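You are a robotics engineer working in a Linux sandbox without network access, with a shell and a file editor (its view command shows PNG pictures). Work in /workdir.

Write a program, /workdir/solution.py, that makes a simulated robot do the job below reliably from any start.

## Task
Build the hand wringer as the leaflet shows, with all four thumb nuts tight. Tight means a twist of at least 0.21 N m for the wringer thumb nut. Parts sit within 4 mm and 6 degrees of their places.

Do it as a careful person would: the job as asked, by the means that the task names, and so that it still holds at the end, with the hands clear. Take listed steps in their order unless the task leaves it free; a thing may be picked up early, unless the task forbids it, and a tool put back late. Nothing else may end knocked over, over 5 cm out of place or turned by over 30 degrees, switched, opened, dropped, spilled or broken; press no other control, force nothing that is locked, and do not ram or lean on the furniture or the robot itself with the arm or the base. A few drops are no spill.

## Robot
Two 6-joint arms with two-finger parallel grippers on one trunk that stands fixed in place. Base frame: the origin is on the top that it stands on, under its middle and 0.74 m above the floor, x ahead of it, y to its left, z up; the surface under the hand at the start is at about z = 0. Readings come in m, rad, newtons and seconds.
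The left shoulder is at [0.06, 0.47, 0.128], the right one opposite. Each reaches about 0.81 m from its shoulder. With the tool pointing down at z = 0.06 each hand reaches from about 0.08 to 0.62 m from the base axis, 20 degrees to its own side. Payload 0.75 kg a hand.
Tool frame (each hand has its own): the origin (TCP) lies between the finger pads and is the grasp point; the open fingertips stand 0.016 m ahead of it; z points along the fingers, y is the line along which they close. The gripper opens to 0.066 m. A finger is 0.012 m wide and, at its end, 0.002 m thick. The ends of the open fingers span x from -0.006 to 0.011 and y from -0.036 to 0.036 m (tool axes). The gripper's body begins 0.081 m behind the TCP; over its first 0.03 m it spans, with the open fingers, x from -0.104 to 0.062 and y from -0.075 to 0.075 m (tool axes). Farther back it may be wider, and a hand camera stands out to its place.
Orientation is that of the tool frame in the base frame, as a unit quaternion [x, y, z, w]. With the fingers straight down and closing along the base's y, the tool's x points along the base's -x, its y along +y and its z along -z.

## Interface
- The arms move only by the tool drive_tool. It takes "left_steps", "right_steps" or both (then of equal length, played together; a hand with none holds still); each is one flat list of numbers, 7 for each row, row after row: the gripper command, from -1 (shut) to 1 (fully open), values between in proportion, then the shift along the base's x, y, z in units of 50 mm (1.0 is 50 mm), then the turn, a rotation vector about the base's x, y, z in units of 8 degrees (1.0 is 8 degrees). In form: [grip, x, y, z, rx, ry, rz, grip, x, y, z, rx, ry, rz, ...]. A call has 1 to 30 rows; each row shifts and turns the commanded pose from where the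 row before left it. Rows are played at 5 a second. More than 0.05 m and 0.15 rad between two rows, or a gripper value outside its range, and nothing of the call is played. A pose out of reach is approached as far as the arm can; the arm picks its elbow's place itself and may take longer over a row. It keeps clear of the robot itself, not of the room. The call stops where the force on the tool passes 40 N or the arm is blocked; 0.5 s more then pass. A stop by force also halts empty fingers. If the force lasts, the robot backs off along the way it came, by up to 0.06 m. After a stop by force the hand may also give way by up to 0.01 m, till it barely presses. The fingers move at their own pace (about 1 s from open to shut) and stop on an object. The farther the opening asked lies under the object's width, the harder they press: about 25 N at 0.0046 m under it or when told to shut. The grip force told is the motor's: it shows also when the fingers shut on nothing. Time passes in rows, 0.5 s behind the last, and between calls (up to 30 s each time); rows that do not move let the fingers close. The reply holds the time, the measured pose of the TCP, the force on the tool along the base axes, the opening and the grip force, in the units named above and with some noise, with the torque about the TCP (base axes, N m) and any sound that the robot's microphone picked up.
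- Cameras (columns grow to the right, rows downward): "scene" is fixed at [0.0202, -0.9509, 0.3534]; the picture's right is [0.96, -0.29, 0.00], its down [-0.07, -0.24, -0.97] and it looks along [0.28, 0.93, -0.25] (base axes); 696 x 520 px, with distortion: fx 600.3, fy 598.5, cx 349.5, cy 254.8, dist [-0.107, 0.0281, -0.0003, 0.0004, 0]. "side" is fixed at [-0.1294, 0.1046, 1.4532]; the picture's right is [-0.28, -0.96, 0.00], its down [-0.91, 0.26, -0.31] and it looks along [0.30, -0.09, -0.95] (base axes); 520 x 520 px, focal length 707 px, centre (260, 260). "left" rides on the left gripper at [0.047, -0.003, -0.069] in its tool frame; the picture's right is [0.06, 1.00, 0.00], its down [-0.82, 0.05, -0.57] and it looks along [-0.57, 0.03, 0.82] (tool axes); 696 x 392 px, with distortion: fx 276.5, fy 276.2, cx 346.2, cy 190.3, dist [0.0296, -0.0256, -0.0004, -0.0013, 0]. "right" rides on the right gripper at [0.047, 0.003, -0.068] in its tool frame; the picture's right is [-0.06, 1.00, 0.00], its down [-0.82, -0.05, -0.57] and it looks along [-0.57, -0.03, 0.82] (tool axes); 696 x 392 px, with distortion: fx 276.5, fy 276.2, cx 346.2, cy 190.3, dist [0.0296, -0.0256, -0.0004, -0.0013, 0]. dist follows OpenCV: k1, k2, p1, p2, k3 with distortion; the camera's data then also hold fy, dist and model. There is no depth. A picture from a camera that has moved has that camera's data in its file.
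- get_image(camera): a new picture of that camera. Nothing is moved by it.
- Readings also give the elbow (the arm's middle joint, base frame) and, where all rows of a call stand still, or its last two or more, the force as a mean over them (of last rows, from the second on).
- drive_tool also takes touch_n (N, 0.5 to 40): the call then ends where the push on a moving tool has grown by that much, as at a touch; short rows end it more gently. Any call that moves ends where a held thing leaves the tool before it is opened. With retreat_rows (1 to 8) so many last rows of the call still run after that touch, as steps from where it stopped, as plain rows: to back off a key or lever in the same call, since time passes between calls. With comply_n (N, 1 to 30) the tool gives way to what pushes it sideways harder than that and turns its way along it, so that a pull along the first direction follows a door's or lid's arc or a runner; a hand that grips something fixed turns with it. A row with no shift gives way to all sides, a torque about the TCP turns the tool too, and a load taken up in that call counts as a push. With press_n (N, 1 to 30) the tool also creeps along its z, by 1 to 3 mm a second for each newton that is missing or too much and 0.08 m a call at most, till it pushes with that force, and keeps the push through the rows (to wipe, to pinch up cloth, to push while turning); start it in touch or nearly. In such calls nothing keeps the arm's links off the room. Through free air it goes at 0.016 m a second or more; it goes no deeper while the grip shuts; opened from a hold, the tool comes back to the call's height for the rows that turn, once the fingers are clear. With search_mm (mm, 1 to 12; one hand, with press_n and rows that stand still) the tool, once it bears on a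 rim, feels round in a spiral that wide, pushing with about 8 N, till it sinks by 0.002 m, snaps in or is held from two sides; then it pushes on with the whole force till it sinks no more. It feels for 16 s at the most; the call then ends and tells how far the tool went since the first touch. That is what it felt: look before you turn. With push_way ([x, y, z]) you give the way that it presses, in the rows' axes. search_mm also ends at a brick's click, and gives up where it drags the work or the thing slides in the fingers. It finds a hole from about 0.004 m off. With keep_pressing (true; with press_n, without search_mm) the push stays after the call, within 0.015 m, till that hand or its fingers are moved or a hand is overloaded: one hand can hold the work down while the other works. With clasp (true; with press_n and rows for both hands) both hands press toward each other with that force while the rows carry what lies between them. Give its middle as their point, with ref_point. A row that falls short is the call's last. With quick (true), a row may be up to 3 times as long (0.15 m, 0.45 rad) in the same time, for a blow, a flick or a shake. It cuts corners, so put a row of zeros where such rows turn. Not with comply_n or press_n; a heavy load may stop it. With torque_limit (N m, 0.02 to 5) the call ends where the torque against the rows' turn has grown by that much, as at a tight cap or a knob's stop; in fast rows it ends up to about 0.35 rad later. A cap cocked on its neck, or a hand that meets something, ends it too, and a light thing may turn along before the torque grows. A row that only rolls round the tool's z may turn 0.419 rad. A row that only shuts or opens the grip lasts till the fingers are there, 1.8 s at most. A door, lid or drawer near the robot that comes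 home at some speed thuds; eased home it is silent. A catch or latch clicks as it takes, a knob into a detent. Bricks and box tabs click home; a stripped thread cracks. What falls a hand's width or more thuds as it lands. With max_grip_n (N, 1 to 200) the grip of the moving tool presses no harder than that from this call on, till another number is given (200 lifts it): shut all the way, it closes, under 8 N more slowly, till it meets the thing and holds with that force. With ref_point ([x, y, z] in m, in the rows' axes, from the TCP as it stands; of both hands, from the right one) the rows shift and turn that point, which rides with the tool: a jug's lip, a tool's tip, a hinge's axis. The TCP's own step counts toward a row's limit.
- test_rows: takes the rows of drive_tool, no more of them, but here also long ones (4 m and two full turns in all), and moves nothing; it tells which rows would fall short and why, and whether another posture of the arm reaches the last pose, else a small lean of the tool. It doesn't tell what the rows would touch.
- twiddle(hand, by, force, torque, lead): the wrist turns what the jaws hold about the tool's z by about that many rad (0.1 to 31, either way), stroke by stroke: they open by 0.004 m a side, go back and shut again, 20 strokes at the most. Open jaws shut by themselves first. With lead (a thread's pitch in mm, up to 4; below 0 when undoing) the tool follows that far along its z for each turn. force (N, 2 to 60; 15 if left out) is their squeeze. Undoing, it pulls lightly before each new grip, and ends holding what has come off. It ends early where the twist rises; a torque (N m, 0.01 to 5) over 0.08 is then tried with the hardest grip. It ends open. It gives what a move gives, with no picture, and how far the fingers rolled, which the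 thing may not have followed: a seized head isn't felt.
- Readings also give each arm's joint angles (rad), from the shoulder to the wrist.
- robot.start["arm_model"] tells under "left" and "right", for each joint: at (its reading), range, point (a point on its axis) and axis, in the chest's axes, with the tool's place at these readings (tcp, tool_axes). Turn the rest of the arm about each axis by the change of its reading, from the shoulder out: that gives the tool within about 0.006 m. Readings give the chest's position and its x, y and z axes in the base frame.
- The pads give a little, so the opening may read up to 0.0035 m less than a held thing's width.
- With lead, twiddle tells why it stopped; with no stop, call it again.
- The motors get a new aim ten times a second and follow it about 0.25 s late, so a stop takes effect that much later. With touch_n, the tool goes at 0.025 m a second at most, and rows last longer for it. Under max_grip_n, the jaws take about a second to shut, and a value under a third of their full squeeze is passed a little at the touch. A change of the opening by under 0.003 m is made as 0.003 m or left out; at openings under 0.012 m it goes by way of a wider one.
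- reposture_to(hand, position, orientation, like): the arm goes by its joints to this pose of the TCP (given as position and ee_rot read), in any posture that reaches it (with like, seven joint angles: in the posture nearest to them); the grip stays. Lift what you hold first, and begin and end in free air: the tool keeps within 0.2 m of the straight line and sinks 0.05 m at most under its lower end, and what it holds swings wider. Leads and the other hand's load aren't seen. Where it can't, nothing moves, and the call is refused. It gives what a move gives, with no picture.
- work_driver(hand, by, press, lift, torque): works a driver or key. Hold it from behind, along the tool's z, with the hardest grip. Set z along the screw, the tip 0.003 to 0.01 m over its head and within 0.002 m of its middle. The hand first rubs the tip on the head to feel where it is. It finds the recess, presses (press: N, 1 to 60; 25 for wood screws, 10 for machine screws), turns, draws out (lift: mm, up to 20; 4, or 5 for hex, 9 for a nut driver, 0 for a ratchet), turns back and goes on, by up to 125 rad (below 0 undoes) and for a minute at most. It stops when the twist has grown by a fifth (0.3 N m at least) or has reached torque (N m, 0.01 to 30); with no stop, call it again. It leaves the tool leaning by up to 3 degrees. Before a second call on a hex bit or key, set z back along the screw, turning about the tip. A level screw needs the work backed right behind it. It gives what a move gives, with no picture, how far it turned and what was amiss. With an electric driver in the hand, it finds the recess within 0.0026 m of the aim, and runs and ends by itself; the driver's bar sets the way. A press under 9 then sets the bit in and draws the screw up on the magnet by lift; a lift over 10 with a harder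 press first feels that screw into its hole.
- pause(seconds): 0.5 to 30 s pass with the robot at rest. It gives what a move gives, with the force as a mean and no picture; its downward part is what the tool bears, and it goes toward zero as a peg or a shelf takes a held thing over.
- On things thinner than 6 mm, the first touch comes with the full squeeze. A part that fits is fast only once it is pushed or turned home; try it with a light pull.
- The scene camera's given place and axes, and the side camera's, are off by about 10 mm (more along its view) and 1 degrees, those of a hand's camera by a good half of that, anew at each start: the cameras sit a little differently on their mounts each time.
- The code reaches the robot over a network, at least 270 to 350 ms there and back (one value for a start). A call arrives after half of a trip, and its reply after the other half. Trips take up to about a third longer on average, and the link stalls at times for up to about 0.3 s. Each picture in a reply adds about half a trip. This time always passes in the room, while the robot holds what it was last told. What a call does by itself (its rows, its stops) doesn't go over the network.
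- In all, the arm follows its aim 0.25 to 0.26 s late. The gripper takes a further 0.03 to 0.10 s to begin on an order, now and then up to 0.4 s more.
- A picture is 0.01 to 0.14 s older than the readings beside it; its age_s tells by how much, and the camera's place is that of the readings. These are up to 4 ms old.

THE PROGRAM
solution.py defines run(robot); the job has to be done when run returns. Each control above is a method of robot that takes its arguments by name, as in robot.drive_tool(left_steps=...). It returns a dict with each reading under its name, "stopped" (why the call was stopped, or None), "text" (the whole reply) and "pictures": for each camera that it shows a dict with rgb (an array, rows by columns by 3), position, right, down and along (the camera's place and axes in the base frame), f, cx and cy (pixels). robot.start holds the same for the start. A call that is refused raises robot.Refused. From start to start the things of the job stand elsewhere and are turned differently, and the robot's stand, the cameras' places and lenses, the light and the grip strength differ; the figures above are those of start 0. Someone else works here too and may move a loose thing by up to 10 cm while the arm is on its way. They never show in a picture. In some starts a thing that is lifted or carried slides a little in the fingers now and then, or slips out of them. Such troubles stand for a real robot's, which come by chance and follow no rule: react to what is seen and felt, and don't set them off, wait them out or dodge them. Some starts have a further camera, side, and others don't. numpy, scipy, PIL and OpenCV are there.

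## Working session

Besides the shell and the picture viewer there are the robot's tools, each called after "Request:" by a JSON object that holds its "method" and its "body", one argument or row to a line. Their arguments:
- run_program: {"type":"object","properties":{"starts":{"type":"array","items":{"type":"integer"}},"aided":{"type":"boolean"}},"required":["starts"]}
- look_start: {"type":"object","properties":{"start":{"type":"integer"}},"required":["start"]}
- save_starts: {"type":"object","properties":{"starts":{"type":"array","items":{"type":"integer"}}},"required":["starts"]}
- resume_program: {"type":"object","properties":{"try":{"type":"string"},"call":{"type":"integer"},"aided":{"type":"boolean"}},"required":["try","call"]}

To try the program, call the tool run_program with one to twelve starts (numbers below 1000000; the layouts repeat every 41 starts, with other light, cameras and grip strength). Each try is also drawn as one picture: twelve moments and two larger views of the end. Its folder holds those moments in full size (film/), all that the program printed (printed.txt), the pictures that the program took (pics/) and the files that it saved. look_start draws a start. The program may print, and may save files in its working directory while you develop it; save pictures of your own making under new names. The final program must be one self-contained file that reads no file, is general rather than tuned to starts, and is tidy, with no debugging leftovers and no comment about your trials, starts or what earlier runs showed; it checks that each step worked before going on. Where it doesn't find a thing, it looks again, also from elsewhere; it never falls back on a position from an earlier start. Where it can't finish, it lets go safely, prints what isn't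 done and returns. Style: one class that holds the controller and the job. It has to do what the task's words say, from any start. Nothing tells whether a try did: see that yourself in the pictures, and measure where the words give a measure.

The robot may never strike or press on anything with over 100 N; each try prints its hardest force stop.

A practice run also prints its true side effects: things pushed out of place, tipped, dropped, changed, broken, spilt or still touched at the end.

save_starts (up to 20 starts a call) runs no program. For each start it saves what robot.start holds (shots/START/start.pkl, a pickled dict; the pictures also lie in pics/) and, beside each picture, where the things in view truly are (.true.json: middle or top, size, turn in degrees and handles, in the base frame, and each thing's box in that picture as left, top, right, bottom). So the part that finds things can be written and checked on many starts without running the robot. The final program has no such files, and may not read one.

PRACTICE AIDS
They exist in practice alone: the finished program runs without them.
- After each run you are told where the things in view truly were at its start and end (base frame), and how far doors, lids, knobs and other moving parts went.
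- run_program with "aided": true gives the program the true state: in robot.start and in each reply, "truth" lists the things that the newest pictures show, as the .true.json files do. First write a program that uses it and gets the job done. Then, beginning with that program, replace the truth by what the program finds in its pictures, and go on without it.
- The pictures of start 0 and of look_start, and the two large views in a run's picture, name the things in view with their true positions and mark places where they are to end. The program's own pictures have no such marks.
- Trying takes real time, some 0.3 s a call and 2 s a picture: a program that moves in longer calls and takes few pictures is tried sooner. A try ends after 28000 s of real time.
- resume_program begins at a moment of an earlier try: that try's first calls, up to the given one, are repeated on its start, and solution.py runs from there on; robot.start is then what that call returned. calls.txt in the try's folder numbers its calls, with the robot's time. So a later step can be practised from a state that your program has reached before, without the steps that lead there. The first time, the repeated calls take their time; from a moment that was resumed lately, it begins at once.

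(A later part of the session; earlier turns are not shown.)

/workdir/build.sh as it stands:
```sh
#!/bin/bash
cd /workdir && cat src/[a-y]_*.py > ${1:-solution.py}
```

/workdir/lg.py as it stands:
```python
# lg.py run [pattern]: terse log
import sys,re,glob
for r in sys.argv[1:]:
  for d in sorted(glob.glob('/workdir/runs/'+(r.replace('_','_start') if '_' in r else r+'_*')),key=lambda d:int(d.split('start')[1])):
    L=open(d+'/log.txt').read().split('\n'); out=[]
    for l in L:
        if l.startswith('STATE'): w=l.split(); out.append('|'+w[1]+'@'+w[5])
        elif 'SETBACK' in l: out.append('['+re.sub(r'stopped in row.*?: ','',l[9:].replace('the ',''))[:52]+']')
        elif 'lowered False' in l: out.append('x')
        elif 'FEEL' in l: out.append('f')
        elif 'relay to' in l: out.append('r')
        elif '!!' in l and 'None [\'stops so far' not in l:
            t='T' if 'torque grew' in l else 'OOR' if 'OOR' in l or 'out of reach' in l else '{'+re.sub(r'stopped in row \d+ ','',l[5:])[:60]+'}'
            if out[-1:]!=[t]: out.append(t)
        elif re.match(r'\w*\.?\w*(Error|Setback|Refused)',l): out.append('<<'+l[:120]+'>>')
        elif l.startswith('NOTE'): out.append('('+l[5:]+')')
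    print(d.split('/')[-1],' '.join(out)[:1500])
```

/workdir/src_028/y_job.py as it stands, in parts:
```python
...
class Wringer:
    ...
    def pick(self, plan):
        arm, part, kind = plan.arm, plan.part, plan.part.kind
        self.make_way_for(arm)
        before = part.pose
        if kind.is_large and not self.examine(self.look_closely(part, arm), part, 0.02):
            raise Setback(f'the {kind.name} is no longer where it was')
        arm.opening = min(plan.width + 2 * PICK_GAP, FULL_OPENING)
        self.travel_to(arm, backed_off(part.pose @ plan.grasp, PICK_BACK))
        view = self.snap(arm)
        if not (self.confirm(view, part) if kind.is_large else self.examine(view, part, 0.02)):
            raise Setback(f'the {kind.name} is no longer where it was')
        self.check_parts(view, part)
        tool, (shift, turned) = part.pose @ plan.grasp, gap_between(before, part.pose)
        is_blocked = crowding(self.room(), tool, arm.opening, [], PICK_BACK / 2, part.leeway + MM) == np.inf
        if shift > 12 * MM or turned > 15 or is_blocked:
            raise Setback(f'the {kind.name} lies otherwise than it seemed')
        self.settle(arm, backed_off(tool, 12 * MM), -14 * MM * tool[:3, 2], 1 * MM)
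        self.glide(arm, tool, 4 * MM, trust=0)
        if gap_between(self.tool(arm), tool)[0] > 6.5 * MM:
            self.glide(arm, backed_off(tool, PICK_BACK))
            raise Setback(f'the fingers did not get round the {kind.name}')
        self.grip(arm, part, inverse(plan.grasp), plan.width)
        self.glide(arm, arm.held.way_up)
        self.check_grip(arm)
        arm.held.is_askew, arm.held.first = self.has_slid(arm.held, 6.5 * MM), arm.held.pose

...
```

Request:
{"method": "run_program", "body": {
  "starts": [88,90,1028,1072,1049,1030,1096,1031,1044,1066,1054,1034],
  "aided": true
}}

```text
start 88: the program ran to its end; ended at 1510 s after 696 calls; force stops 0; side effects: none; picture: runs/033_start88/film.png
truly, at the start (base frame, m): drip pan middle [0.229, -0.058, 0.018], turned 112.0 degrees; drive roller middle [0.327, 0.277, 0.05], turned -90.0 degrees; pressure roller middle [0.247, 0.29, 0.05], turned -90.0 degrees; tall bearing block middle [0.385, -0.23, 0.029], turned 12.0 degrees; short bearing block middle [0.377, -0.438, 0.017], turned 58.0 degrees; tall bearing block middle [0.489, -0.428, 0.029], turned -147.0 degrees; short bearing block middle [0.512, -0.359, 0.019], turned -97.0 degrees; wringer yoke middle [0.501, 0.362, 0.019], turned -102.0 degrees; rubber buffer middle [0.336, -0.364, 0.019], turned -102.0 degrees; rubber buffer middle [0.373, -0.156, 0.019], turned 121.0 degrees; rubber buffer middle [0.309, -0.288, 0.019], turned 158.0 degrees; rubber buffer middle [0.239, -0.408, 0.019], turned -62.0 degrees; wringer thumb nut middle [0.467, -0.262, 0.017], turned 148.0 degrees; wringer thumb nut middle [0.192, -0.234, 0.017], turned 169.0 degrees; wringer thumb nut middle [0.2, -0.315, 0.017],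 turned -54.0 degrees; wringer thumb nut middle [0.267, -0.323, 0.017], turned -167.0 degrees
truly, at the end (base frame, m): drip pan middle [0.422, -0.002, 0.032], turned 90.0 degrees; drive roller middle [0.423, -0.014, 0.064], turned -90.0 degrees; pressure roller middle [0.424, -0.001, 0.105], turned 90.0 degrees; tall bearing block middle [0.424, -0.099, 0.085], turned 90.0 degrees; short bearing block middle [0.424, -0.099, 0.116], turned -90.0 degrees; tall bearing block middle [0.423, 0.098, 0.085], turned -90.0 degrees; short bearing block middle [0.423, 0.098, 0.116], turned -90.0 degrees; wringer yoke middle [0.423, 0.0, 0.156], turned -90.0 degrees; rubber buffer middle [0.394, 0.097, 0.136], turned 143.0 degrees; rubber buffer middle [0.395, -0.098, 0.136], turned 8.0 degrees; rubber buffer middle [0.451, -0.099, 0.136], turned -68.0 degrees; rubber buffer middle [0.45, 0.098, 0.136], turned 171.0 degrees; wringer thumb nut middle [0.395, -0.098, 0.171], turned -71.0 degrees; wringer thumb nut middle [0.451, 0.098, 0.171], turned -91.0 degrees; wringer thumb nut middle [0.395, 0.098, 0.171], turned 116.0 degrees; wringer thumb nut middle [0.451, -0.098, 0.171], turned -85.0 degrees
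Not done: thumb nut: 4 not shown to be tight

start 90: the program ran to its end; ended at 1239 s after 555 calls; force stops 0; side effects: none; picture: runs/033_start90/film.png
truly, at the start (base frame, m): drip pan middle [0.227, 0.001, 0.018], turned 40.0 degrees; drive roller middle [0.327, 0.277, 0.05], turned -90.0 degrees; pressure roller middle [0.247, 0.29, 0.05], turned -90.0 degrees; tall bearing block middle [0.423, -0.231, 0.029], turned -14.0 degrees; short bearing block middle [0.334, -0.38, 0.019], turned 162.0 degrees; tall bearing block middle [0.509, -0.292, 0.029], turned 90.0 degrees; short bearing block middle [0.438, -0.365, 0.019], turned -90.0 degrees; wringer yoke middle [0.48, 0.349, 0.019], turned -73.0 degrees; rubber buffer middle [0.511, -0.386, 0.019], turned -167.0 degrees; rubber buffer middle [0.297, -0.214, 0.019], turned -70.0 degrees; rubber buffer middle [0.289, -0.143, 0.019], turned 131.0 degrees; rubber buffer middle [0.383, -0.319, 0.019], turned -21.0 degrees; wringer thumb nut middle [0.489, -0.243, 0.017], turned 103.0 degrees; wringer thumb nut middle [0.462, -0.405, 0.017], turned 163.0 degrees; wringer thumb nut middle [0.351, -0.209, 0.017], turned -94.0 degrees; wringer thumb nut middle [0.227, -0.374, 0.017], turned 83.0 degrees
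truly, at the end (base frame, m): drip pan middle [0.424, 0.001, 0.032], turned 90.0 degrees; drive roller middle [0.424, -0.014, 0.064], turned -90.0 degrees; pressure roller middle [0.424, -0.002, 0.105], turned 90.0 degrees; tall bearing block middle [0.424, -0.099, 0.085], turned -90.0 degrees; short bearing block middle [0.424, -0.099, 0.116], turned -90.0 degrees; tall bearing block middle [0.424, 0.098, 0.085], turned 90.0 degrees; short bearing block middle [0.424, 0.098, 0.116], turned -90.0 degrees; wringer yoke middle [0.423, -0.001, 0.156], turned 90.0 degrees; rubber buffer middle [0.396, 0.098, 0.136], turned 146.0 degrees; rubber buffer middle [0.451, -0.098, 0.136], turned 78.0 degrees; rubber buffer middle [0.451, 0.098, 0.136], turned 67.0 degrees; rubber buffer middle [0.395, -0.098, 0.136], turned 132.0 degrees; wringer thumb nut middle [0.395, -0.098, 0.171], turned -149.0 degrees; wringer thumb nut middle [0.395, 0.098, 0.171], turned -88.0 degrees; wringer thumb nut middle [0.451, -0.098, 0.171], turned 151.0 degrees; wringer thumb nut middle [0.451, 0.098, 0.171], turned -66.0 degrees
Not done: thumb nut: 4 not shown to be tight

start 1028: the program ran to its end; ended at 1265 s after 540 calls; force stops 0; side effects: none; picture: runs/033_start1028/film.png
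truly, at the start (base frame, m): drip pan middle [0.229, 0.029, 0.018], turned -169.0 degrees; drive roller middle [0.327, 0.277, 0.05], turned -90.0 degrees; pressure roller middle [0.247, 0.29, 0.05], turned -90.0 degrees; tall bearing block middle [0.468, -0.171, 0.029], turned 148.0 degrees; short bearing block middle [0.257, -0.126, 0.019], turned 72.0 degrees; tall bearing block middle [0.422, -0.444, 0.027], turned 157.0 degrees; short bearing block middle [0.414, -0.329, 0.019], turned 74.0 degrees; wringer yoke middle [0.469, 0.377, 0.019], turned -114.0 degrees; rubber buffer middle [0.455, -0.277, 0.019], turned -31.0 degrees; rubber buffer middle [0.345, -0.381, 0.019], turned -95.0 degrees; rubber buffer middle [0.387, -0.155, 0.019], turned 121.0 degrees; rubber buffer middle [0.19, -0.176, 0.019], turned 152.0 degrees; wringer thumb nut middle [0.18, -0.115, 0.012], turned 44.0 degrees; wringer thumb nut middle [0.222, -0.236, 0.017], turned 82.0 degrees; wringer thumb nut middle [0.517, -0.248, 0.017], turned -107.0 degrees; wringer thumb nut middle [0.265, -0.255, 0.017], turned -179.0 degrees
truly, at the end (base frame, m): drip pan middle [0.422, -0.002, 0.032], turned -90.0 degrees; drive roller middle [0.424, -0.014, 0.064], turned -90.0 degrees; pressure roller middle [0.423, -0.001, 0.105], turned 90.0 degrees; tall bearing block middle [0.424, -0.099, 0.085], turned 90.0 degrees; short bearing block middle [0.423, 0.098, 0.116], turned 90.0 degrees; tall bearing block middle [0.423, 0.098, 0.085], turned 90.0 degrees; short bearing block middle [0.423, -0.099, 0.116], turned -90.0 degrees; wringer yoke middle [0.423, 0.0, 0.156], turned -90.0 degrees; rubber buffer middle [0.451, -0.097, 0.136], turned 106.0 degrees; rubber buffer middle [0.394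, 0.097, 0.136], turned 102.0 degrees; rubber buffer middle [0.396, -0.098, 0.136], turned 7.0 degrees; rubber buffer middle [0.451, 0.097, 0.136], turned -158.0 degrees; wringer thumb nut middle [0.451, 0.098, 0.171], turned -129.0 degrees; wringer thumb nut middle [0.395, -0.098, 0.171], turned -162.0 degrees; wringer thumb nut middle [0.451, -0.098, 0.171], turned 149.0 degrees; wringer thumb nut middle [0.395, 0.098, 0.171], turned 1.0 degrees
Not done: thumb nut: 4 not shown to be tight

start 1072: the program ran to its end; ended at 1923 s after 888 calls; force stops 0; side effects: none; picture: runs/033_start1072/film.png
truly, at the start (base frame, m): drip pan middle [0.229, -0.058, 0.018], turned 112.0 degrees; drive roller middle [0.327, 0.277, 0.05], turned -90.0 degrees; pressure roller middle [0.247, 0.29, 0.05], turned -90.0 degrees; tall bearing block middle [0.385, -0.23, 0.029], turned 12.0 degrees; short bearing block middle [0.377, -0.438, 0.017], turned 58.0 degrees; tall bearing block middle [0.489, -0.428, 0.029], turned -147.0 degrees; short bearing block middle [0.512, -0.359, 0.019], turned -97.0 degrees; wringer yoke middle [0.501, 0.362, 0.019], turned -102.0 degrees; rubber buffer middle [0.336, -0.364, 0.019], turned -102.0 degrees; rubber buffer middle [0.373, -0.156, 0.019], turned 121.0 degrees; rubber buffer middle [0.309, -0.288, 0.019], turned 158.0 degrees; rubber buffer middle [0.239, -0.408, 0.019], turned -62.0 degrees; wringer thumb nut middle [0.467, -0.262, 0.017], turned 148.0 degrees; wringer thumb nut middle [0.192, -0.234, 0.017], turned 169.0 degrees; wringer thumb nut middle [0.2, -0.315, 0.017], turned -54.0 degrees; wringer thumb nut middle [0.267, -0.323, 0.017], turned -167.0 degrees
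truly, at the end (base frame, m): drip pan middle [0.424, 0.0, 0.032], turned 90.0 degrees; drive roller middle [0.424, -0.014, 0.064], turned -90.0 degrees; pressure roller middle [0.424, -0.001, 0.105], turned 90.0 degrees; tall bearing block middle [0.424, -0.098, 0.085], turned -90.0 degrees; short bearing block middle [0.423, -0.098, 0.116], turned -90.0 degrees; tall bearing block middle [0.424, 0.097, 0.085], turned -90.0 degrees; short bearing block middle [0.424, 0.098, 0.116], turned -90.0 degrees; wringer yoke middle [0.423, -0.001, 0.156], turned -90.0 degrees; rubber buffer middle [0.45, 0.098, 0.136], turned 126.0 degrees; rubber buffer middle [0.395, -0.098, 0.136], turned 52.0 degrees; rubber buffer middle [0.394, 0.098, 0.136], turned 53.0 degrees; rubber buffer middle [0.451, -0.098, 0.136], turned 112.0 degrees; wringer thumb nut middle [0.451, -0.098, 0.171], turned 0.0 degrees; wringer thumb nut middle [0.451, 0.098, 0.171], turned -71.0 degrees; wringer thumb nut middle [0.395, 0.098, 0.171], turned 151.0 degrees; wringer thumb nut middle [0.395, -0.098, 0.171], turned -30.0 degrees
Not done: thumb nut: 4 not shown to be tight

start 1049: the program ran to its end; ended at 1334 s after 571 calls; force stops 0; side effects: none; picture: runs/033_start1049/film.png
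truly, at the start (base frame, m): drip pan middle [0.185, -0.1, 0.017], turned 176.0 degrees; drive roller middle [0.327, 0.277, 0.05], turned -90.0 degrees; pressure roller middle [0.247, 0.29, 0.05], turned -90.0 degrees; tall bearing block middle [0.438, -0.436, 0.028], turned 3.0 degrees; short bearing block middle [0.486, -0.233, 0.019], turned -91.0 degrees; tall bearing block middle [0.39, -0.302, 0.029], turned 106.0 degrees; short bearing block middle [0.308, -0.376, 0.019], turned -6.0 degrees; wringer yoke middle [0.447, 0.369, 0.019], turned -81.0 degrees; rubber buffer middle [0.24, -0.409, 0.019], turned -28.0 degrees; rubber buffer middle [0.206, -0.314, 0.019], turned 90.0 degrees; rubber buffer middle [0.361, -0.352, 0.019], turned 58.0 degrees; rubber buffer middle [0.531, -0.364, 0.008], turned -84.0 degrees; wringer thumb nut middle [0.469, -0.169, 0.017], turned -147.0 degrees; wringer thumb nut middle [0.527, -0.32, 0.011], turned 17.0 degrees; wringer thumb nut middle [0.179, -0.188, 0.012], turned -101.0 degrees; wringer thumb nut middle [0.502, -0.44, 0.01], turned -177.0 degrees
truly, at the end (base frame, m): drip pan middle [0.423, 0.001, 0.032], turned 90.0 degrees; drive roller middle [0.423, -0.013, 0.064], turned -90.0 degrees; pressure roller middle [0.424, -0.001, 0.105], turned 90.0 degrees; tall bearing block middle [0.423, -0.098, 0.085], turned 90.0 degrees; short bearing block middle [0.423, 0.099, 0.116], turned 90.0 degrees; tall bearing block middle [0.423, 0.099, 0.085], turned 90.0 degrees; short bearing block middle [0.424, -0.099, 0.116], turned 90.0 degrees; wringer yoke middle [0.423, -0.001, 0.156], turned 90.0 degrees; rubber buffer middle [0.451, 0.098, 0.136], turned -158.0 degrees; rubber buffer middle [0.451, -0.098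, 0.136], turned -158.0 degrees; rubber buffer middle [0.395, 0.099, 0.136], turned -111.0 degrees; rubber buffer middle [0.395, -0.098, 0.136], turned -8.0 degrees; wringer thumb nut middle [0.395, -0.098, 0.171], turned 58.0 degrees; wringer thumb nut middle [0.395, 0.098, 0.171], turned 120.0 degrees; wringer thumb nut middle [0.451, 0.098, 0.171], turned 99.0 degrees; wringer thumb nut middle [0.451, -0.098, 0.171], turned -87.0 degrees
Not done: thumb nut: 4 not shown to be tight

start 1030: the program ran to its end; ended at 1189 s after 530 calls; force stops 0; side effects: none; picture: runs/033_start1030/film.png
truly, at the start (base frame, m): drip pan middle [0.184, 0.011, 0.017], turned 118.0 degrees; drive roller middle [0.327, 0.277, 0.05], turned -90.0 degrees; pressure roller middle [0.247, 0.29, 0.05], turned -90.0 degrees; tall bearing block middle [0.412, -0.209, 0.029], turned -32.0 degrees; short bearing block middle [0.198, -0.212, 0.019], turned 178.0 degrees; tall bearing block middle [0.394, -0.421, 0.029], turned 80.0 degrees; short bearing block middle [0.522, -0.37, 0.018], turned -102.0 degrees; wringer yoke middle [0.496, 0.359, 0.019], turned 28.0 degrees; rubber buffer middle [0.335, -0.065, 0.019], turned -90.0 degrees; rubber buffer middle [0.218, -0.36, 0.019], turned -25.0 degrees; rubber buffer middle [0.371, -0.293, 0.019], turned 76.0 degrees; rubber buffer middle [0.246, -0.125, 0.019], turned 104.0 degrees; wringer thumb nut middle [0.423, -0.317, 0.017], turned -38.0 degrees; wringer thumb nut middle [0.266, -0.331, 0.017], turned -139.0 degrees; wringer thumb nut middle [0.352, -0.178, 0.017], turned 80.0 degrees; wringer thumb nut middle [0.482, -0.272, 0.017], turned 129.0 degrees
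truly, at the end (base frame, m): drip pan middle [0.424, 0.002, 0.032], turned 90.0 degrees; drive roller middle [0.424, -0.014, 0.064], turned -90.0 degrees; pressure roller middle [0.423, -0.002, 0.105], turned 90.0 degrees; tall bearing block middle [0.423, -0.099, 0.085], turned -90.0 degrees; short bearing block middle [0.423, 0.098, 0.116], turned -90.0 degrees; tall bearing block middle [0.423, 0.098, 0.085], turned 90.0 degrees; short bearing block middle [0.423, -0.099, 0.116], turned -90.0 degrees; wringer yoke middle [0.422, -0.001, 0.156], turned 90.0 degrees; rubber buffer middle [0.45, 0.098, 0.136], turned -134.0 degrees; rubber buffer middle [0.451, -0.099, 0.136], turned 114.0 degrees; rubber buffer middle [0.395, -0.099, 0.136], turned 67.0 degrees; rubber buffer middle [0.394, 0.097, 0.136], turned -128.0 degrees; wringer thumb nut middle [0.451, -0.098, 0.171], turned -144.0 degrees; wringer thumb nut middle [0.451, 0.098, 0.171], turned 58.0 degrees; wringer thumb nut middle [0.395, 0.098, 0.171], turned 69.0 degrees; wringer thumb nut middle [0.395, -0.098, 0.171], turned -75.0 degrees
Not done: thumb nut: 4 not shown to be tight

start 1096: the program ran to its end; ended at 1233 s after 524 calls; force stops 0; side effects: none; picture: runs/033_start1096/film.png
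truly, at the start (base frame, m): drip pan middle [0.241, -0.111, 0.018], turned -178.0 degrees; drive roller middle [0.327, 0.277, 0.05], turned -90.0 degrees; pressure roller middle [0.247, 0.29, 0.05], turned -90.0 degrees; tall bearing block middle [0.331, -0.419, 0.029], turned -89.0 degrees; short bearing block middle [0.291, 0.019, 0.019], turned -156.0 degrees; tall bearing block middle [0.385, -0.146, 0.029], turned 92.0 degrees; short bearing block middle [0.438, -0.365, 0.019], turned -90.0 degrees; wringer yoke middle [0.523, 0.299, 0.019], turned 170.0 degrees; rubber buffer middle [0.505, -0.302, 0.019], turned 57.0 degrees; rubber buffer middle [0.538, -0.356, 0.008], turned -81.0 degrees; rubber buffer middle [0.317, -0.276, 0.019], turned 83.0 degrees; rubber buffer middle [0.22, -0.24, 0.019], turned -107.0 degrees; wringer thumb nut middle [0.486, -0.213, 0.017], turned -135.0 degrees; wringer thumb nut middle [0.181, 0.028, 0.013], turned -158.0 degrees; wringer thumb nut middle [0.391, -0.296, 0.017], turned -106.0 degrees; wringer thumb nut middle [0.27, -0.258, 0.017], turned -92.0 degrees
truly, at the end (base frame, m): drip pan middle [0.423, 0.002, 0.032], turned -90.0 degrees; drive roller middle [0.424, -0.014, 0.064], turned -90.0 degrees; pressure roller middle [0.424, -0.001, 0.105], turned 90.0 degrees; tall bearing block middle [0.424, -0.099, 0.085], turned 90.0 degrees; short bearing block middle [0.424, 0.098, 0.116], turned -90.0 degrees; tall bearing block middle [0.424, 0.098, 0.085], turned 90.0 degrees; short bearing block middle [0.424, -0.099, 0.116], turned 90.0 degrees; wringer yoke middle [0.424, -0.001, 0.156], turned 90.0 degrees; rubber buffer middle [0.451, -0.098, 0.136], turned -130.0 degrees; rubber buffer middle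 [0.395, -0.099, 0.136], turned -113.0 degrees; rubber buffer middle [0.395, 0.098, 0.136], turned 36.0 degrees; rubber buffer middle [0.45, 0.098, 0.136], turned -146.0 degrees; wringer thumb nut middle [0.451, -0.098, 0.171], turned 66.0 degrees; wringer thumb nut middle [0.451, 0.098, 0.171], turned 26.0 degrees; wringer thumb nut middle [0.395, 0.098, 0.171], turned 173.0 degrees; wringer thumb nut middle [0.395, -0.098, 0.171], turned 168.0 degrees
Not done: thumb nut: 4 not shown to be tight

start 1031: the program ran to its end; ended at 1225 s after 530 calls; force stops 0; side effects: none; picture: runs/033_start1031/film.png
truly, at the start (base frame, m): drip pan middle [0.229, -0.058, 0.018], turned 112.0 degrees; drive roller middle [0.327, 0.277, 0.05], turned -90.0 degrees; pressure roller middle [0.247, 0.29, 0.05], turned -90.0 degrees; tall bearing block middle [0.385, -0.23, 0.029], turned 12.0 degrees; short bearing block middle [0.377, -0.438, 0.017], turned 58.0 degrees; tall bearing block middle [0.489, -0.428, 0.029], turned -147.0 degrees; short bearing block middle [0.512, -0.359, 0.019], turned -97.0 degrees; wringer yoke middle [0.501, 0.362, 0.019], turned -102.0 degrees; rubber buffer middle [0.336, -0.364, 0.019], turned -102.0 degrees; rubber buffer middle [0.373, -0.156, 0.019], turned 121.0 degrees; rubber buffer middle [0.309, -0.288, 0.019], turned 158.0 degrees; rubber buffer middle [0.239, -0.408, 0.019], turned -62.0 degrees; wringer thumb nut middle [0.467, -0.262, 0.017], turned 148.0 degrees; wringer thumb nut middle [0.192, -0.234, 0.017], turned 169.0 degrees; wringer thumb nut middle [0.2, -0.315, 0.017], turned -54.0 degrees; wringer thumb nut middle [0.267, -0.323, 0.017], turned -167.0 degrees
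truly, at the end (base frame, m): drip pan middle [0.423, 0.0, 0.032], turned 90.0 degrees; drive roller middle [0.424, -0.014, 0.064], turned -90.0 degrees; pressure roller middle [0.423, -0.001, 0.105], turned 90.0 degrees; tall bearing block middle [0.424, -0.099, 0.085], turned 90.0 degrees; short bearing block middle [0.423, -0.098, 0.116], turned -90.0 degrees; tall bearing block middle [0.424, 0.099, 0.085], turned -90.0 degrees; short bearing block middle [0.423, 0.098, 0.116], turned -90.0 degrees; wringer yoke middle [0.423, -0.001, 0.156], turned -90.0 degrees; rubber buffer middle [0.394, 0.098, 0.136], turned 143.0 degrees; rubber buffer middle [0.394, -0.098, 0.136], turned 21.0 degrees; rubber buffer middle [0.451, 0.098, 0.136], turned -53.0 degrees; rubber buffer middle [0.45, -0.098, 0.136], turned 125.0 degrees; wringer thumb nut middle [0.395, -0.098, 0.171], turned -25.0 degrees; wringer thumb nut middle [0.451, 0.098, 0.171], turned -92.0 degrees; wringer thumb nut middle [0.395, 0.098, 0.171], turned 161.0 degrees; wringer thumb nut middle [0.451, -0.098, 0.171], turned -5.0 degrees
Not done: thumb nut: 4 not shown to be tight

start 1044: the program ran to its end; ended at 1361 s after 569 calls; force stops 0; side effects: none; picture: runs/033_start1044/film.png
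truly, at the start (base frame, m): drip pan middle [0.217, 0.021, 0.018], turned 54.0 degrees; drive roller middle [0.327, 0.277, 0.05], turned -90.0 degrees; pressure roller middle [0.247, 0.29, 0.05], turned -90.0 degrees; tall bearing block middle [0.422, -0.209, 0.029], turned 76.0 degrees; short bearing block middle [0.162, -0.163, 0.01], turned -175.0 degrees; tall bearing block middle [0.492, -0.229, 0.029], turned -173.0 degrees; short bearing block middle [0.49, -0.376, 0.019], turned 85.0 degrees; wringer yoke middle [0.448, 0.28, 0.019], turned -90.0 degrees; rubber buffer middle [0.322, -0.402, 0.019], turned 88.0 degrees; rubber buffer middle [0.426, -0.353, 0.019], turned 3.0 degrees; rubber buffer middle [0.253, -0.407, 0.019], turned 3.0 degrees; rubber buffer middle [0.178, -0.376, 0.01], turned 79.0 degrees; wringer thumb nut middle [0.336, -0.163, 0.017], turned -112.0 degrees; wringer thumb nut middle [0.374, -0.312, 0.017], turned 15.0 degrees; wringer thumb nut middle [0.386, -0.437, 0.013], turned 70.0 degrees; wringer thumb nut middle [0.193, -0.444, 0.014], turned -1.0 degrees
truly, at the end (base frame, m): drip pan middle [0.424, 0.0, 0.032], turned 91.0 degrees; drive roller middle [0.424, -0.012, 0.064], turned -90.0 degrees; pressure roller middle [0.424, -0.001, 0.105], turned 90.0 degrees; tall bearing block middle [0.424, 0.098, 0.085], turned 90.0 degrees; short bearing block middle [0.424, -0.098, 0.116], turned 90.0 degrees; tall bearing block middle [0.424, -0.099, 0.085], turned 90.0 degrees; short bearing block middle [0.424, 0.098, 0.116], turned 90.0 degrees; wringer yoke middle [0.424, -0.001, 0.156], turned -90.0 degrees; rubber buffer middle [0.451, 0.098, 0.136], turned -53.0 degrees; rubber buffer middle [0.395, 0.098, 0.136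], turned -172.0 degrees; rubber buffer middle [0.452, -0.098, 0.136], turned 157.0 degrees; rubber buffer middle [0.396, -0.098, 0.136], turned 8.0 degrees; wringer thumb nut middle [0.395, 0.098, 0.171], turned -56.0 degrees; wringer thumb nut middle [0.395, -0.098, 0.171], turned 165.0 degrees; wringer thumb nut middle [0.451, 0.098, 0.171], turned -149.0 degrees; wringer thumb nut middle [0.451, -0.098, 0.171], turned 139.0 degrees
Not done: thumb nut: 4 not shown to be tight

start 1066: the program ran to its end; ended at 1257 s after 547 calls; force stops 0; side effects: none; picture: runs/033_start1066/film.png
truly, at the start (base frame, m): drip pan middle [0.216, 0.039, 0.018], turned -97.0 degrees; drive roller middle [0.327, 0.277, 0.05], turned -90.0 degrees; pressure roller middle [0.247, 0.29, 0.05], turned -90.0 degrees; tall bearing block middle [0.417, -0.246, 0.029], turned 103.0 degrees; short bearing block middle [0.234, -0.159, 0.019], turned 29.0 degrees; tall bearing block middle [0.407, -0.161, 0.029], turned -85.0 degrees; short bearing block middle [0.518, -0.367, 0.018], turned 108.0 degrees; wringer yoke middle [0.529, 0.318, 0.018], turned -2.0 degrees; rubber buffer middle [0.362, -0.373, 0.019], turned -178.0 degrees; rubber buffer middle [0.502, -0.183, 0.019], turned 0.0 degrees; rubber buffer middle [0.302, -0.207, 0.019], turned -171.0 degrees; rubber buffer middle [0.264, -0.424, 0.019], turned -24.0 degrees; wringer thumb nut middle [0.19, -0.235, 0.017], turned 61.0 degrees; wringer thumb nut middle [0.191, -0.332, 0.017], turned 12.0 degrees; wringer thumb nut middle [0.228, -0.086, 0.017], turned 82.0 degrees; wringer thumb nut middle [0.427, -0.427, 0.017], turned 118.0 degrees
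truly, at the end (base frame, m): drip pan middle [0.424, 0.001, 0.032], turned -90.0 degrees; drive roller middle [0.424, -0.014, 0.064], turned -90.0 degrees; pressure roller middle [0.424, -0.001, 0.105], turned 90.0 degrees; tall bearing block middle [0.424, 0.099, 0.085], turned 90.0 degrees; short bearing block middle [0.423, 0.098, 0.116], turned 90.0 degrees; tall bearing block middle [0.424, -0.099, 0.085], turned -90.0 degrees; short bearing block middle [0.424, -0.099, 0.116], turned 90.0 degrees; wringer yoke middle [0.423, -0.001, 0.156], turned -90.0 degrees; rubber buffer middle [0.451, -0.098, 0.136], turned -22.0 degrees; rubber buffer middle [0.395, -0.098, 0.136], turned 78.0 degrees; rubber buffer middle [0.451, 0.098, 0.136], turned 141.0 degrees; rubber buffer middle [0.395, 0.098, 0.136], turned -82.0 degrees; wringer thumb nut middle [0.451, -0.098, 0.171], turned 175.0 degrees; wringer thumb nut middle [0.395, 0.098, 0.171], turned -150.0 degrees; wringer thumb nut middle [0.451, 0.098, 0.171], turned 99.0 degrees; wringer thumb nut middle [0.395, -0.098, 0.171], turned -73.0 degrees
Not done: thumb nut: 4 not shown to be tight

start 1054: the program ran to its end; ended at 1282 s after 586 calls; force stops 0; side effects: none; picture: runs/033_start1054/film.png
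truly, at the start (base frame, m): drip pan middle [0.263, 0.0, 0.018], turned -90.0 degrees; drive roller middle [0.327, 0.277, 0.05], turned -90.0 degrees; pressure roller middle [0.247, 0.29, 0.05], turned -90.0 degrees; tall bearing block middle [0.451, -0.241, 0.029], turned -122.0 degrees; short bearing block middle [0.405, -0.434, 0.018], turned 1.0 degrees; tall bearing block middle [0.552, -0.336, 0.01], turned -123.0 degrees; short bearing block middle [0.222, -0.427, 0.019], turned 147.0 degrees; wringer yoke middle [0.514, 0.333, 0.019], turned -15.0 degrees; rubber buffer middle [0.231, 0.124, 0.019], turned 158.0 degrees; rubber buffer middle [0.295, -0.125, 0.019], turned -153.0 degrees; rubber buffer middle [0.368, -0.381, 0.019], turned -64.0 degrees; rubber buffer middle [0.297, -0.176, 0.019], turned -1.0 degrees; wringer thumb nut middle [0.22, -0.143, 0.017], turned -104.0 degrees; wringer thumb nut middle [0.199, -0.219, 0.017], turned 178.0 degrees; wringer thumb nut middle [0.38, -0.278, 0.017], turned -115.0 degrees; wringer thumb nut middle [0.18, -0.281, 0.012], turned 5.0 degrees
truly, at the end (base frame, m): drip pan middle [0.423, 0.0, 0.032], turned -89.0 degrees; drive roller middle [0.424, -0.014, 0.064], turned -90.0 degrees; pressure roller middle [0.423, -0.001, 0.105], turned 90.0 degrees; tall bearing block middle [0.423, 0.099, 0.085], turned -90.0 degrees; short bearing block middle [0.423, 0.099, 0.116], turned 90.0 degrees; tall bearing block middle [0.423, -0.098, 0.085], turned -90.0 degrees; short bearing block middle [0.423, -0.098, 0.116], turned -90.0 degrees; wringer yoke middle [0.422, 0.001, 0.156], turned -90.0 degrees; rubber buffer middle [0.45, 0.098, 0.136], turned 19.0 degrees; rubber buffer middle [0.394, 0.098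, 0.136], turned -82.0 degrees; rubber buffer middle [0.45, -0.098, 0.136], turned 96.0 degrees; rubber buffer middle [0.395, -0.098, 0.136], turned -142.0 degrees; wringer thumb nut middle [0.451, 0.098, 0.171], turned -30.0 degrees; wringer thumb nut middle [0.451, -0.098, 0.171], turned -49.0 degrees; wringer thumb nut middle [0.395, -0.098, 0.171], turned 139.0 degrees; wringer thumb nut middle [0.395, 0.098, 0.171], turned -90.0 degrees
Not done: thumb nut: 4 not shown to be tight

start 1034: the program ran to its end; ended at 1396 s after 628 calls; force stops 0; side effects: none; picture: runs/033_start1034/film.png
truly, at the start (base frame, m): drip pan middle [0.197, 0.099, 0.018], turned -76.0 degrees; drive roller middle [0.327, 0.327, 0.05], turned -90.0 degrees; pressure roller middle [0.247, 0.34, 0.05], turned -90.0 degrees; tall bearing block middle [0.438, -0.15, 0.029], turned -90.0 degrees; short bearing block middle [0.398, -0.241, 0.019], turned -18.0 degrees; tall bearing block middle [0.508, -0.355, 0.029], turned -173.0 degrees; short bearing block middle [0.431, -0.337, 0.019], turned -144.0 degrees; wringer yoke middle [0.488, 0.404, 0.019], turned -53.0 degrees; rubber buffer middle [0.325, -0.064, 0.019], turned 116.0 degrees; rubber buffer middle [0.339, -0.363, 0.019], turned 117.0 degrees; rubber buffer middle [0.281, -0.277, 0.019], turned -147.0 degrees; rubber buffer middle [0.247, -0.346, 0.019], turned -118.0 degrees; wringer thumb nut middle [0.268, -0.229, 0.017], turned 171.0 degrees; wringer thumb nut middle [0.198, -0.354, 0.017], turned -96.0 degrees; wringer thumb nut middle [0.204, -0.197, 0.017], turned 174.0 degrees; wringer thumb nut middle [0.508, -0.272, 0.017], turned 95.0 degrees
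truly, at the end (base frame, m): drip pan middle [0.423, 0.051, 0.032], turned -90.0 degrees; drive roller middle [0.424, 0.037, 0.064], turned -90.0 degrees; pressure roller middle [0.424, 0.049, 0.105], turned 90.0 degrees; tall bearing block middle [0.423, 0.149, 0.085], turned -90.0 degrees; short bearing block middle [0.424, 0.148, 0.116], turned 90.0 degrees; tall bearing block middle [0.423, -0.048, 0.085], turned -90.0 degrees; short bearing block middle [0.424, -0.048, 0.116], turned 90.0 degrees; wringer yoke middle [0.423, 0.05, 0.156], turned -90.0 degrees; rubber buffer middle [0.451, 0.148, 0.136], turned -78.0 degrees; rubber buffer middle [0.395, 0.147, 0.136], turned 113.0 degrees; rubber buffer middle [0.396, -0.048, 0.136], turned -112.0 degrees; rubber buffer middle [0.451, -0.049, 0.136], turned 98.0 degrees; wringer thumb nut middle [0.395, 0.148, 0.171], turned -73.0 degrees; wringer thumb nut middle [0.451, -0.048, 0.171], turned 112.0 degrees; wringer thumb nut middle [0.451, 0.148, 0.171], turned -39.0 degrees; wringer thumb nut middle [0.395, -0.048, 0.171], turned -60.0 degrees
Not done: thumb nut: 4 not shown to be tight
```

```bash
cd /workdir; ./build.sh; python lg.py 033 | sed 's/(slidin False)//g; s/rubber buffer/RB/g; s/has shifted too far in fingers/slid/g; s/bearing block/B/g; s/lies otherwise than it seemed/otherwise/g' | cut -c1-1100
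```

```text
033_start88 |cal@49 |drip0@118 f |drive0@189 |tall0@244 r |tall1@338 |pressure0@389 |short0@452 r |short1@543 |rubber0@594 x x [RB slid] x x x [RB does not go into its place] (base [0.0.0.][0.0.0.]) |rubber1@1064 |rubber2@1122 |rubber3@1180 |yoke0@1238 |thumb0@1304 [thumb nut otherwise] |thumb1@1368 |thumb2@1419 |thumb3@1460 |nuts@1501 |end@1510
033_start90 |cal@43 |drip0@119 |drive0@185 |tall0@250 r |tall1@346 f |pressure0@416 |short0@486 r f |short1@589 |rubber0@636 |rubber1@709 |rubber2@763 |rubber3@835 x |yoke0@967 |thumb0@1034 |thumb1@1084 f |thumb2@1146 f |thumb3@1190 |nuts@1230 |end@1239
033_start1028 |cal@48 |drip0@147 f |drive0@222 |tall0@291 r f |tall1@389 |pressure0@460 |short0@518 |short1@568 |rubber0@622 x [RB slid] |rubber1@786 |rubber2@845 |rubber3@901 |yoke0@959 |thumb0@1016 |thumb1@1066 {#458 (right hand): the held thing left the tool; the command} [right arm was stopped: held thing left tool; command] (base [0.0.0.][0.0.0.])  |thumb2@1157 |thumb3@1204 |nuts@1257 |end@1265
033_start1030 |cal@47 |drip0@146 |drive0@218 |tall0@289 r |tall1@375 |pressure0@442 |short0@505 |short1@558 [short B otherwise] r |rubber0@654 |rubber1@721 |rubber2@778 |rubber3@833 x |yoke0@931 |thumb0@988 f [a straight way is out of right arm's reach] (slidin True) |thumb1@1056 |thumb2@1100 |thumb3@1139 |nuts@1181 |end@1189
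033_start1031 |cal@49 |drip0@145 f |drive0@220 |tall0@280 r |tall1@376 |pressure0@429 |short0@495 r |short1@584 |rubber0@641 x [RB slid] |rubber1@772 |rubber2@833 |rubber3@888 |yoke0@955 |thumb0@1016 |thumb1@1060 f |thumb2@1114 |thumb3@1164 f |nuts@1216 |end@1224
033_start1034 |cal@47 |drip0@110 |drive0@190 |tall0@251 r |tall1@343 |pressure0@407 |short0@470 r |short1@558 f |rubber0@616 [RB is no longer where it was]  r  [RB is not in fingers as it should be]  r  |rubber1@922 |rubber2@970 x |rubber3@1080 [RB otherwise] |yoke0@1141 |thumb0@1199 |thumb1@1246 |thumb2@1296 |thumb3@1348 |nuts@1387 |end@1396
033_start1044 |cal@45 |drip0@112 f |drive0@190 |tall0@248 r |tall1@350 |pressure0@414 |short0@479 r |short1@574 r |rubber0@668 |rubber1@720 |rubber2@783 |rubber3@854 |yoke0@901 f f |thumb0@969 [thumb nut otherwise] f |thumb1@1042 [thumb nut is no longer where it was]  [fingers did not get round thumb nut]  |thumb2@1150 [no hand can get at a thumb nut] (makeroom thumb nut)  [no hand can get at a thumb nut] (makeroom thumb nut)  r  |thumb3@1294 |nuts@1352 |end@1360
033_start1049 |cal@45 |drip0@142 r f |drive0@254 |tall0@315 r f |tall1@414 |pressure0@469 |short0@534 r |short1@636 [short B otherwise] [short B otherwise] |rubber0@708 r |rubber1@804 |rubber2@863 |rubber3@911 r [RB otherwise] r |yoke0@1058 |thumb0@1128 |thumb1@1172 |thumb2@1218 |thumb3@1262 f |nuts@1326 |end@1334
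033_start1054 |cal@42 |drip0@123 f |drive0@193 |tall0@257 r |tall1@342 [no hand can get at a tall B] (makeroom tall B) r |pressure0@468 |short0@534 r |short1@628 |rubber0@679 |rubber1@744 x |rubber2@851 |rubber3@907 x [RB slid] |yoke0@1028 f f |thumb0@1099 |thumb1@1146 |thumb2@1190 |thumb3@1238 |nuts@1275 |end@1282
033_start1066 |cal@45 |drip0@138 |drive0@209 |tall0@274 r |tall1@368 |pressure0@428 |short0@496 f |short1@554 r f f x |rubber0@673 |rubber1@743 |rubber2@806 |rubber3@861 x |yoke0@965 |thumb0@1043 f |thumb1@1101 f |thumb2@1158 |thumb3@1203 |nuts@1248 |end@1257
033_start1072 |cal@49 |drip0@145 f |drive0@221 |tall0@283 r f |tall1@389 |pressure0@456 |short0@519 r |short1@616 f |rubber0@680 x x [RB slid] x |rubber1@951 {#453 (right hand): the held thing left the tool; the command} [right arm was stopped: held thing left tool; command] (base [0.0.0.][0.0.0.]) x x x [RB does not go into its place] (base [0.0.0.][0.0.0.]) |rubber2@1356 |rubber3@1407 x [RB slid] x [RB slid] x [RB slid] |yoke0@1654 |thumb0@1714 |thumb1@1765 |thumb2@1816 f |thumb3@1872 |nuts@1915 |end@1923
033_start1096 |cal@47 |drip0@148 f (aside tall) r |drive0@250 |tall0@314 |tall1@378 f |pressure0@444 [pressure roller is no longer where it was]  |short0@540 |short1@586 |rubber0@636 |rubber1@707 |rubber2@759 |rubber3@819 r [base of wringer does not show where it was] (base [0.0.0.][0.0.0.]) [RB otherwise] |yoke0@967 f |thumb0@1048 |thumb1@1092 |thumb2@1143 |thumb3@1189 |nuts@1227 |end@1233
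```

```bash
cd /workdir && ls && ./build.sh && wc -l solution.py && awk 'length>130' solution.py | wc -l && diff -rq src src_028; ls runs | tail -15
```

```text
__pycache__
b1.py
b2.py
b3.py
bench.pkl
bench.py
build.sh
cache
crop.py
dev.py
e1.py
e2.py
ed.py
hb.py
hb2.py
hb3.py
hn.py
kin.py
lg.py
lt.py
lx.py
mkbench.py
models.py
nutx.py
old
p1.py
pics
pl.py
ps.py
runs
sheet.py
shots
show.sh
solution.py
src
src_015
src_017
src_018
src_020
src_021
src_023
src_025
src_026
src_027
src_028
st1.py
start0
t10.py
t11.py
t12.py
t13.py
t14.py
t20.py
t21.py
t22.py
t9.py
tile.py
tmp_a.py
tr.py
truth.py
u1.py
u10.py
u11.py
u12.py
u13.py
u2.py
u3.py
u4.py
u5.py
u6.py
u7.py
u8.py
u9.py
v
v1.py
v2.py
vis.py
w1.py
w10.py
w2.py
w3.py
w4.py
w5.py
w6.py
w7.py
w8.py
w9.py
zoom.py
2277 solution.py
0
027_start91
027_start92
027_start93
033_start1028
033_start1030
033_start1031
033_start1034
033_start1044
033_start1049
033_start1054
033_start1066
033_start1072
033_start1096
033_start88
033_start90
```

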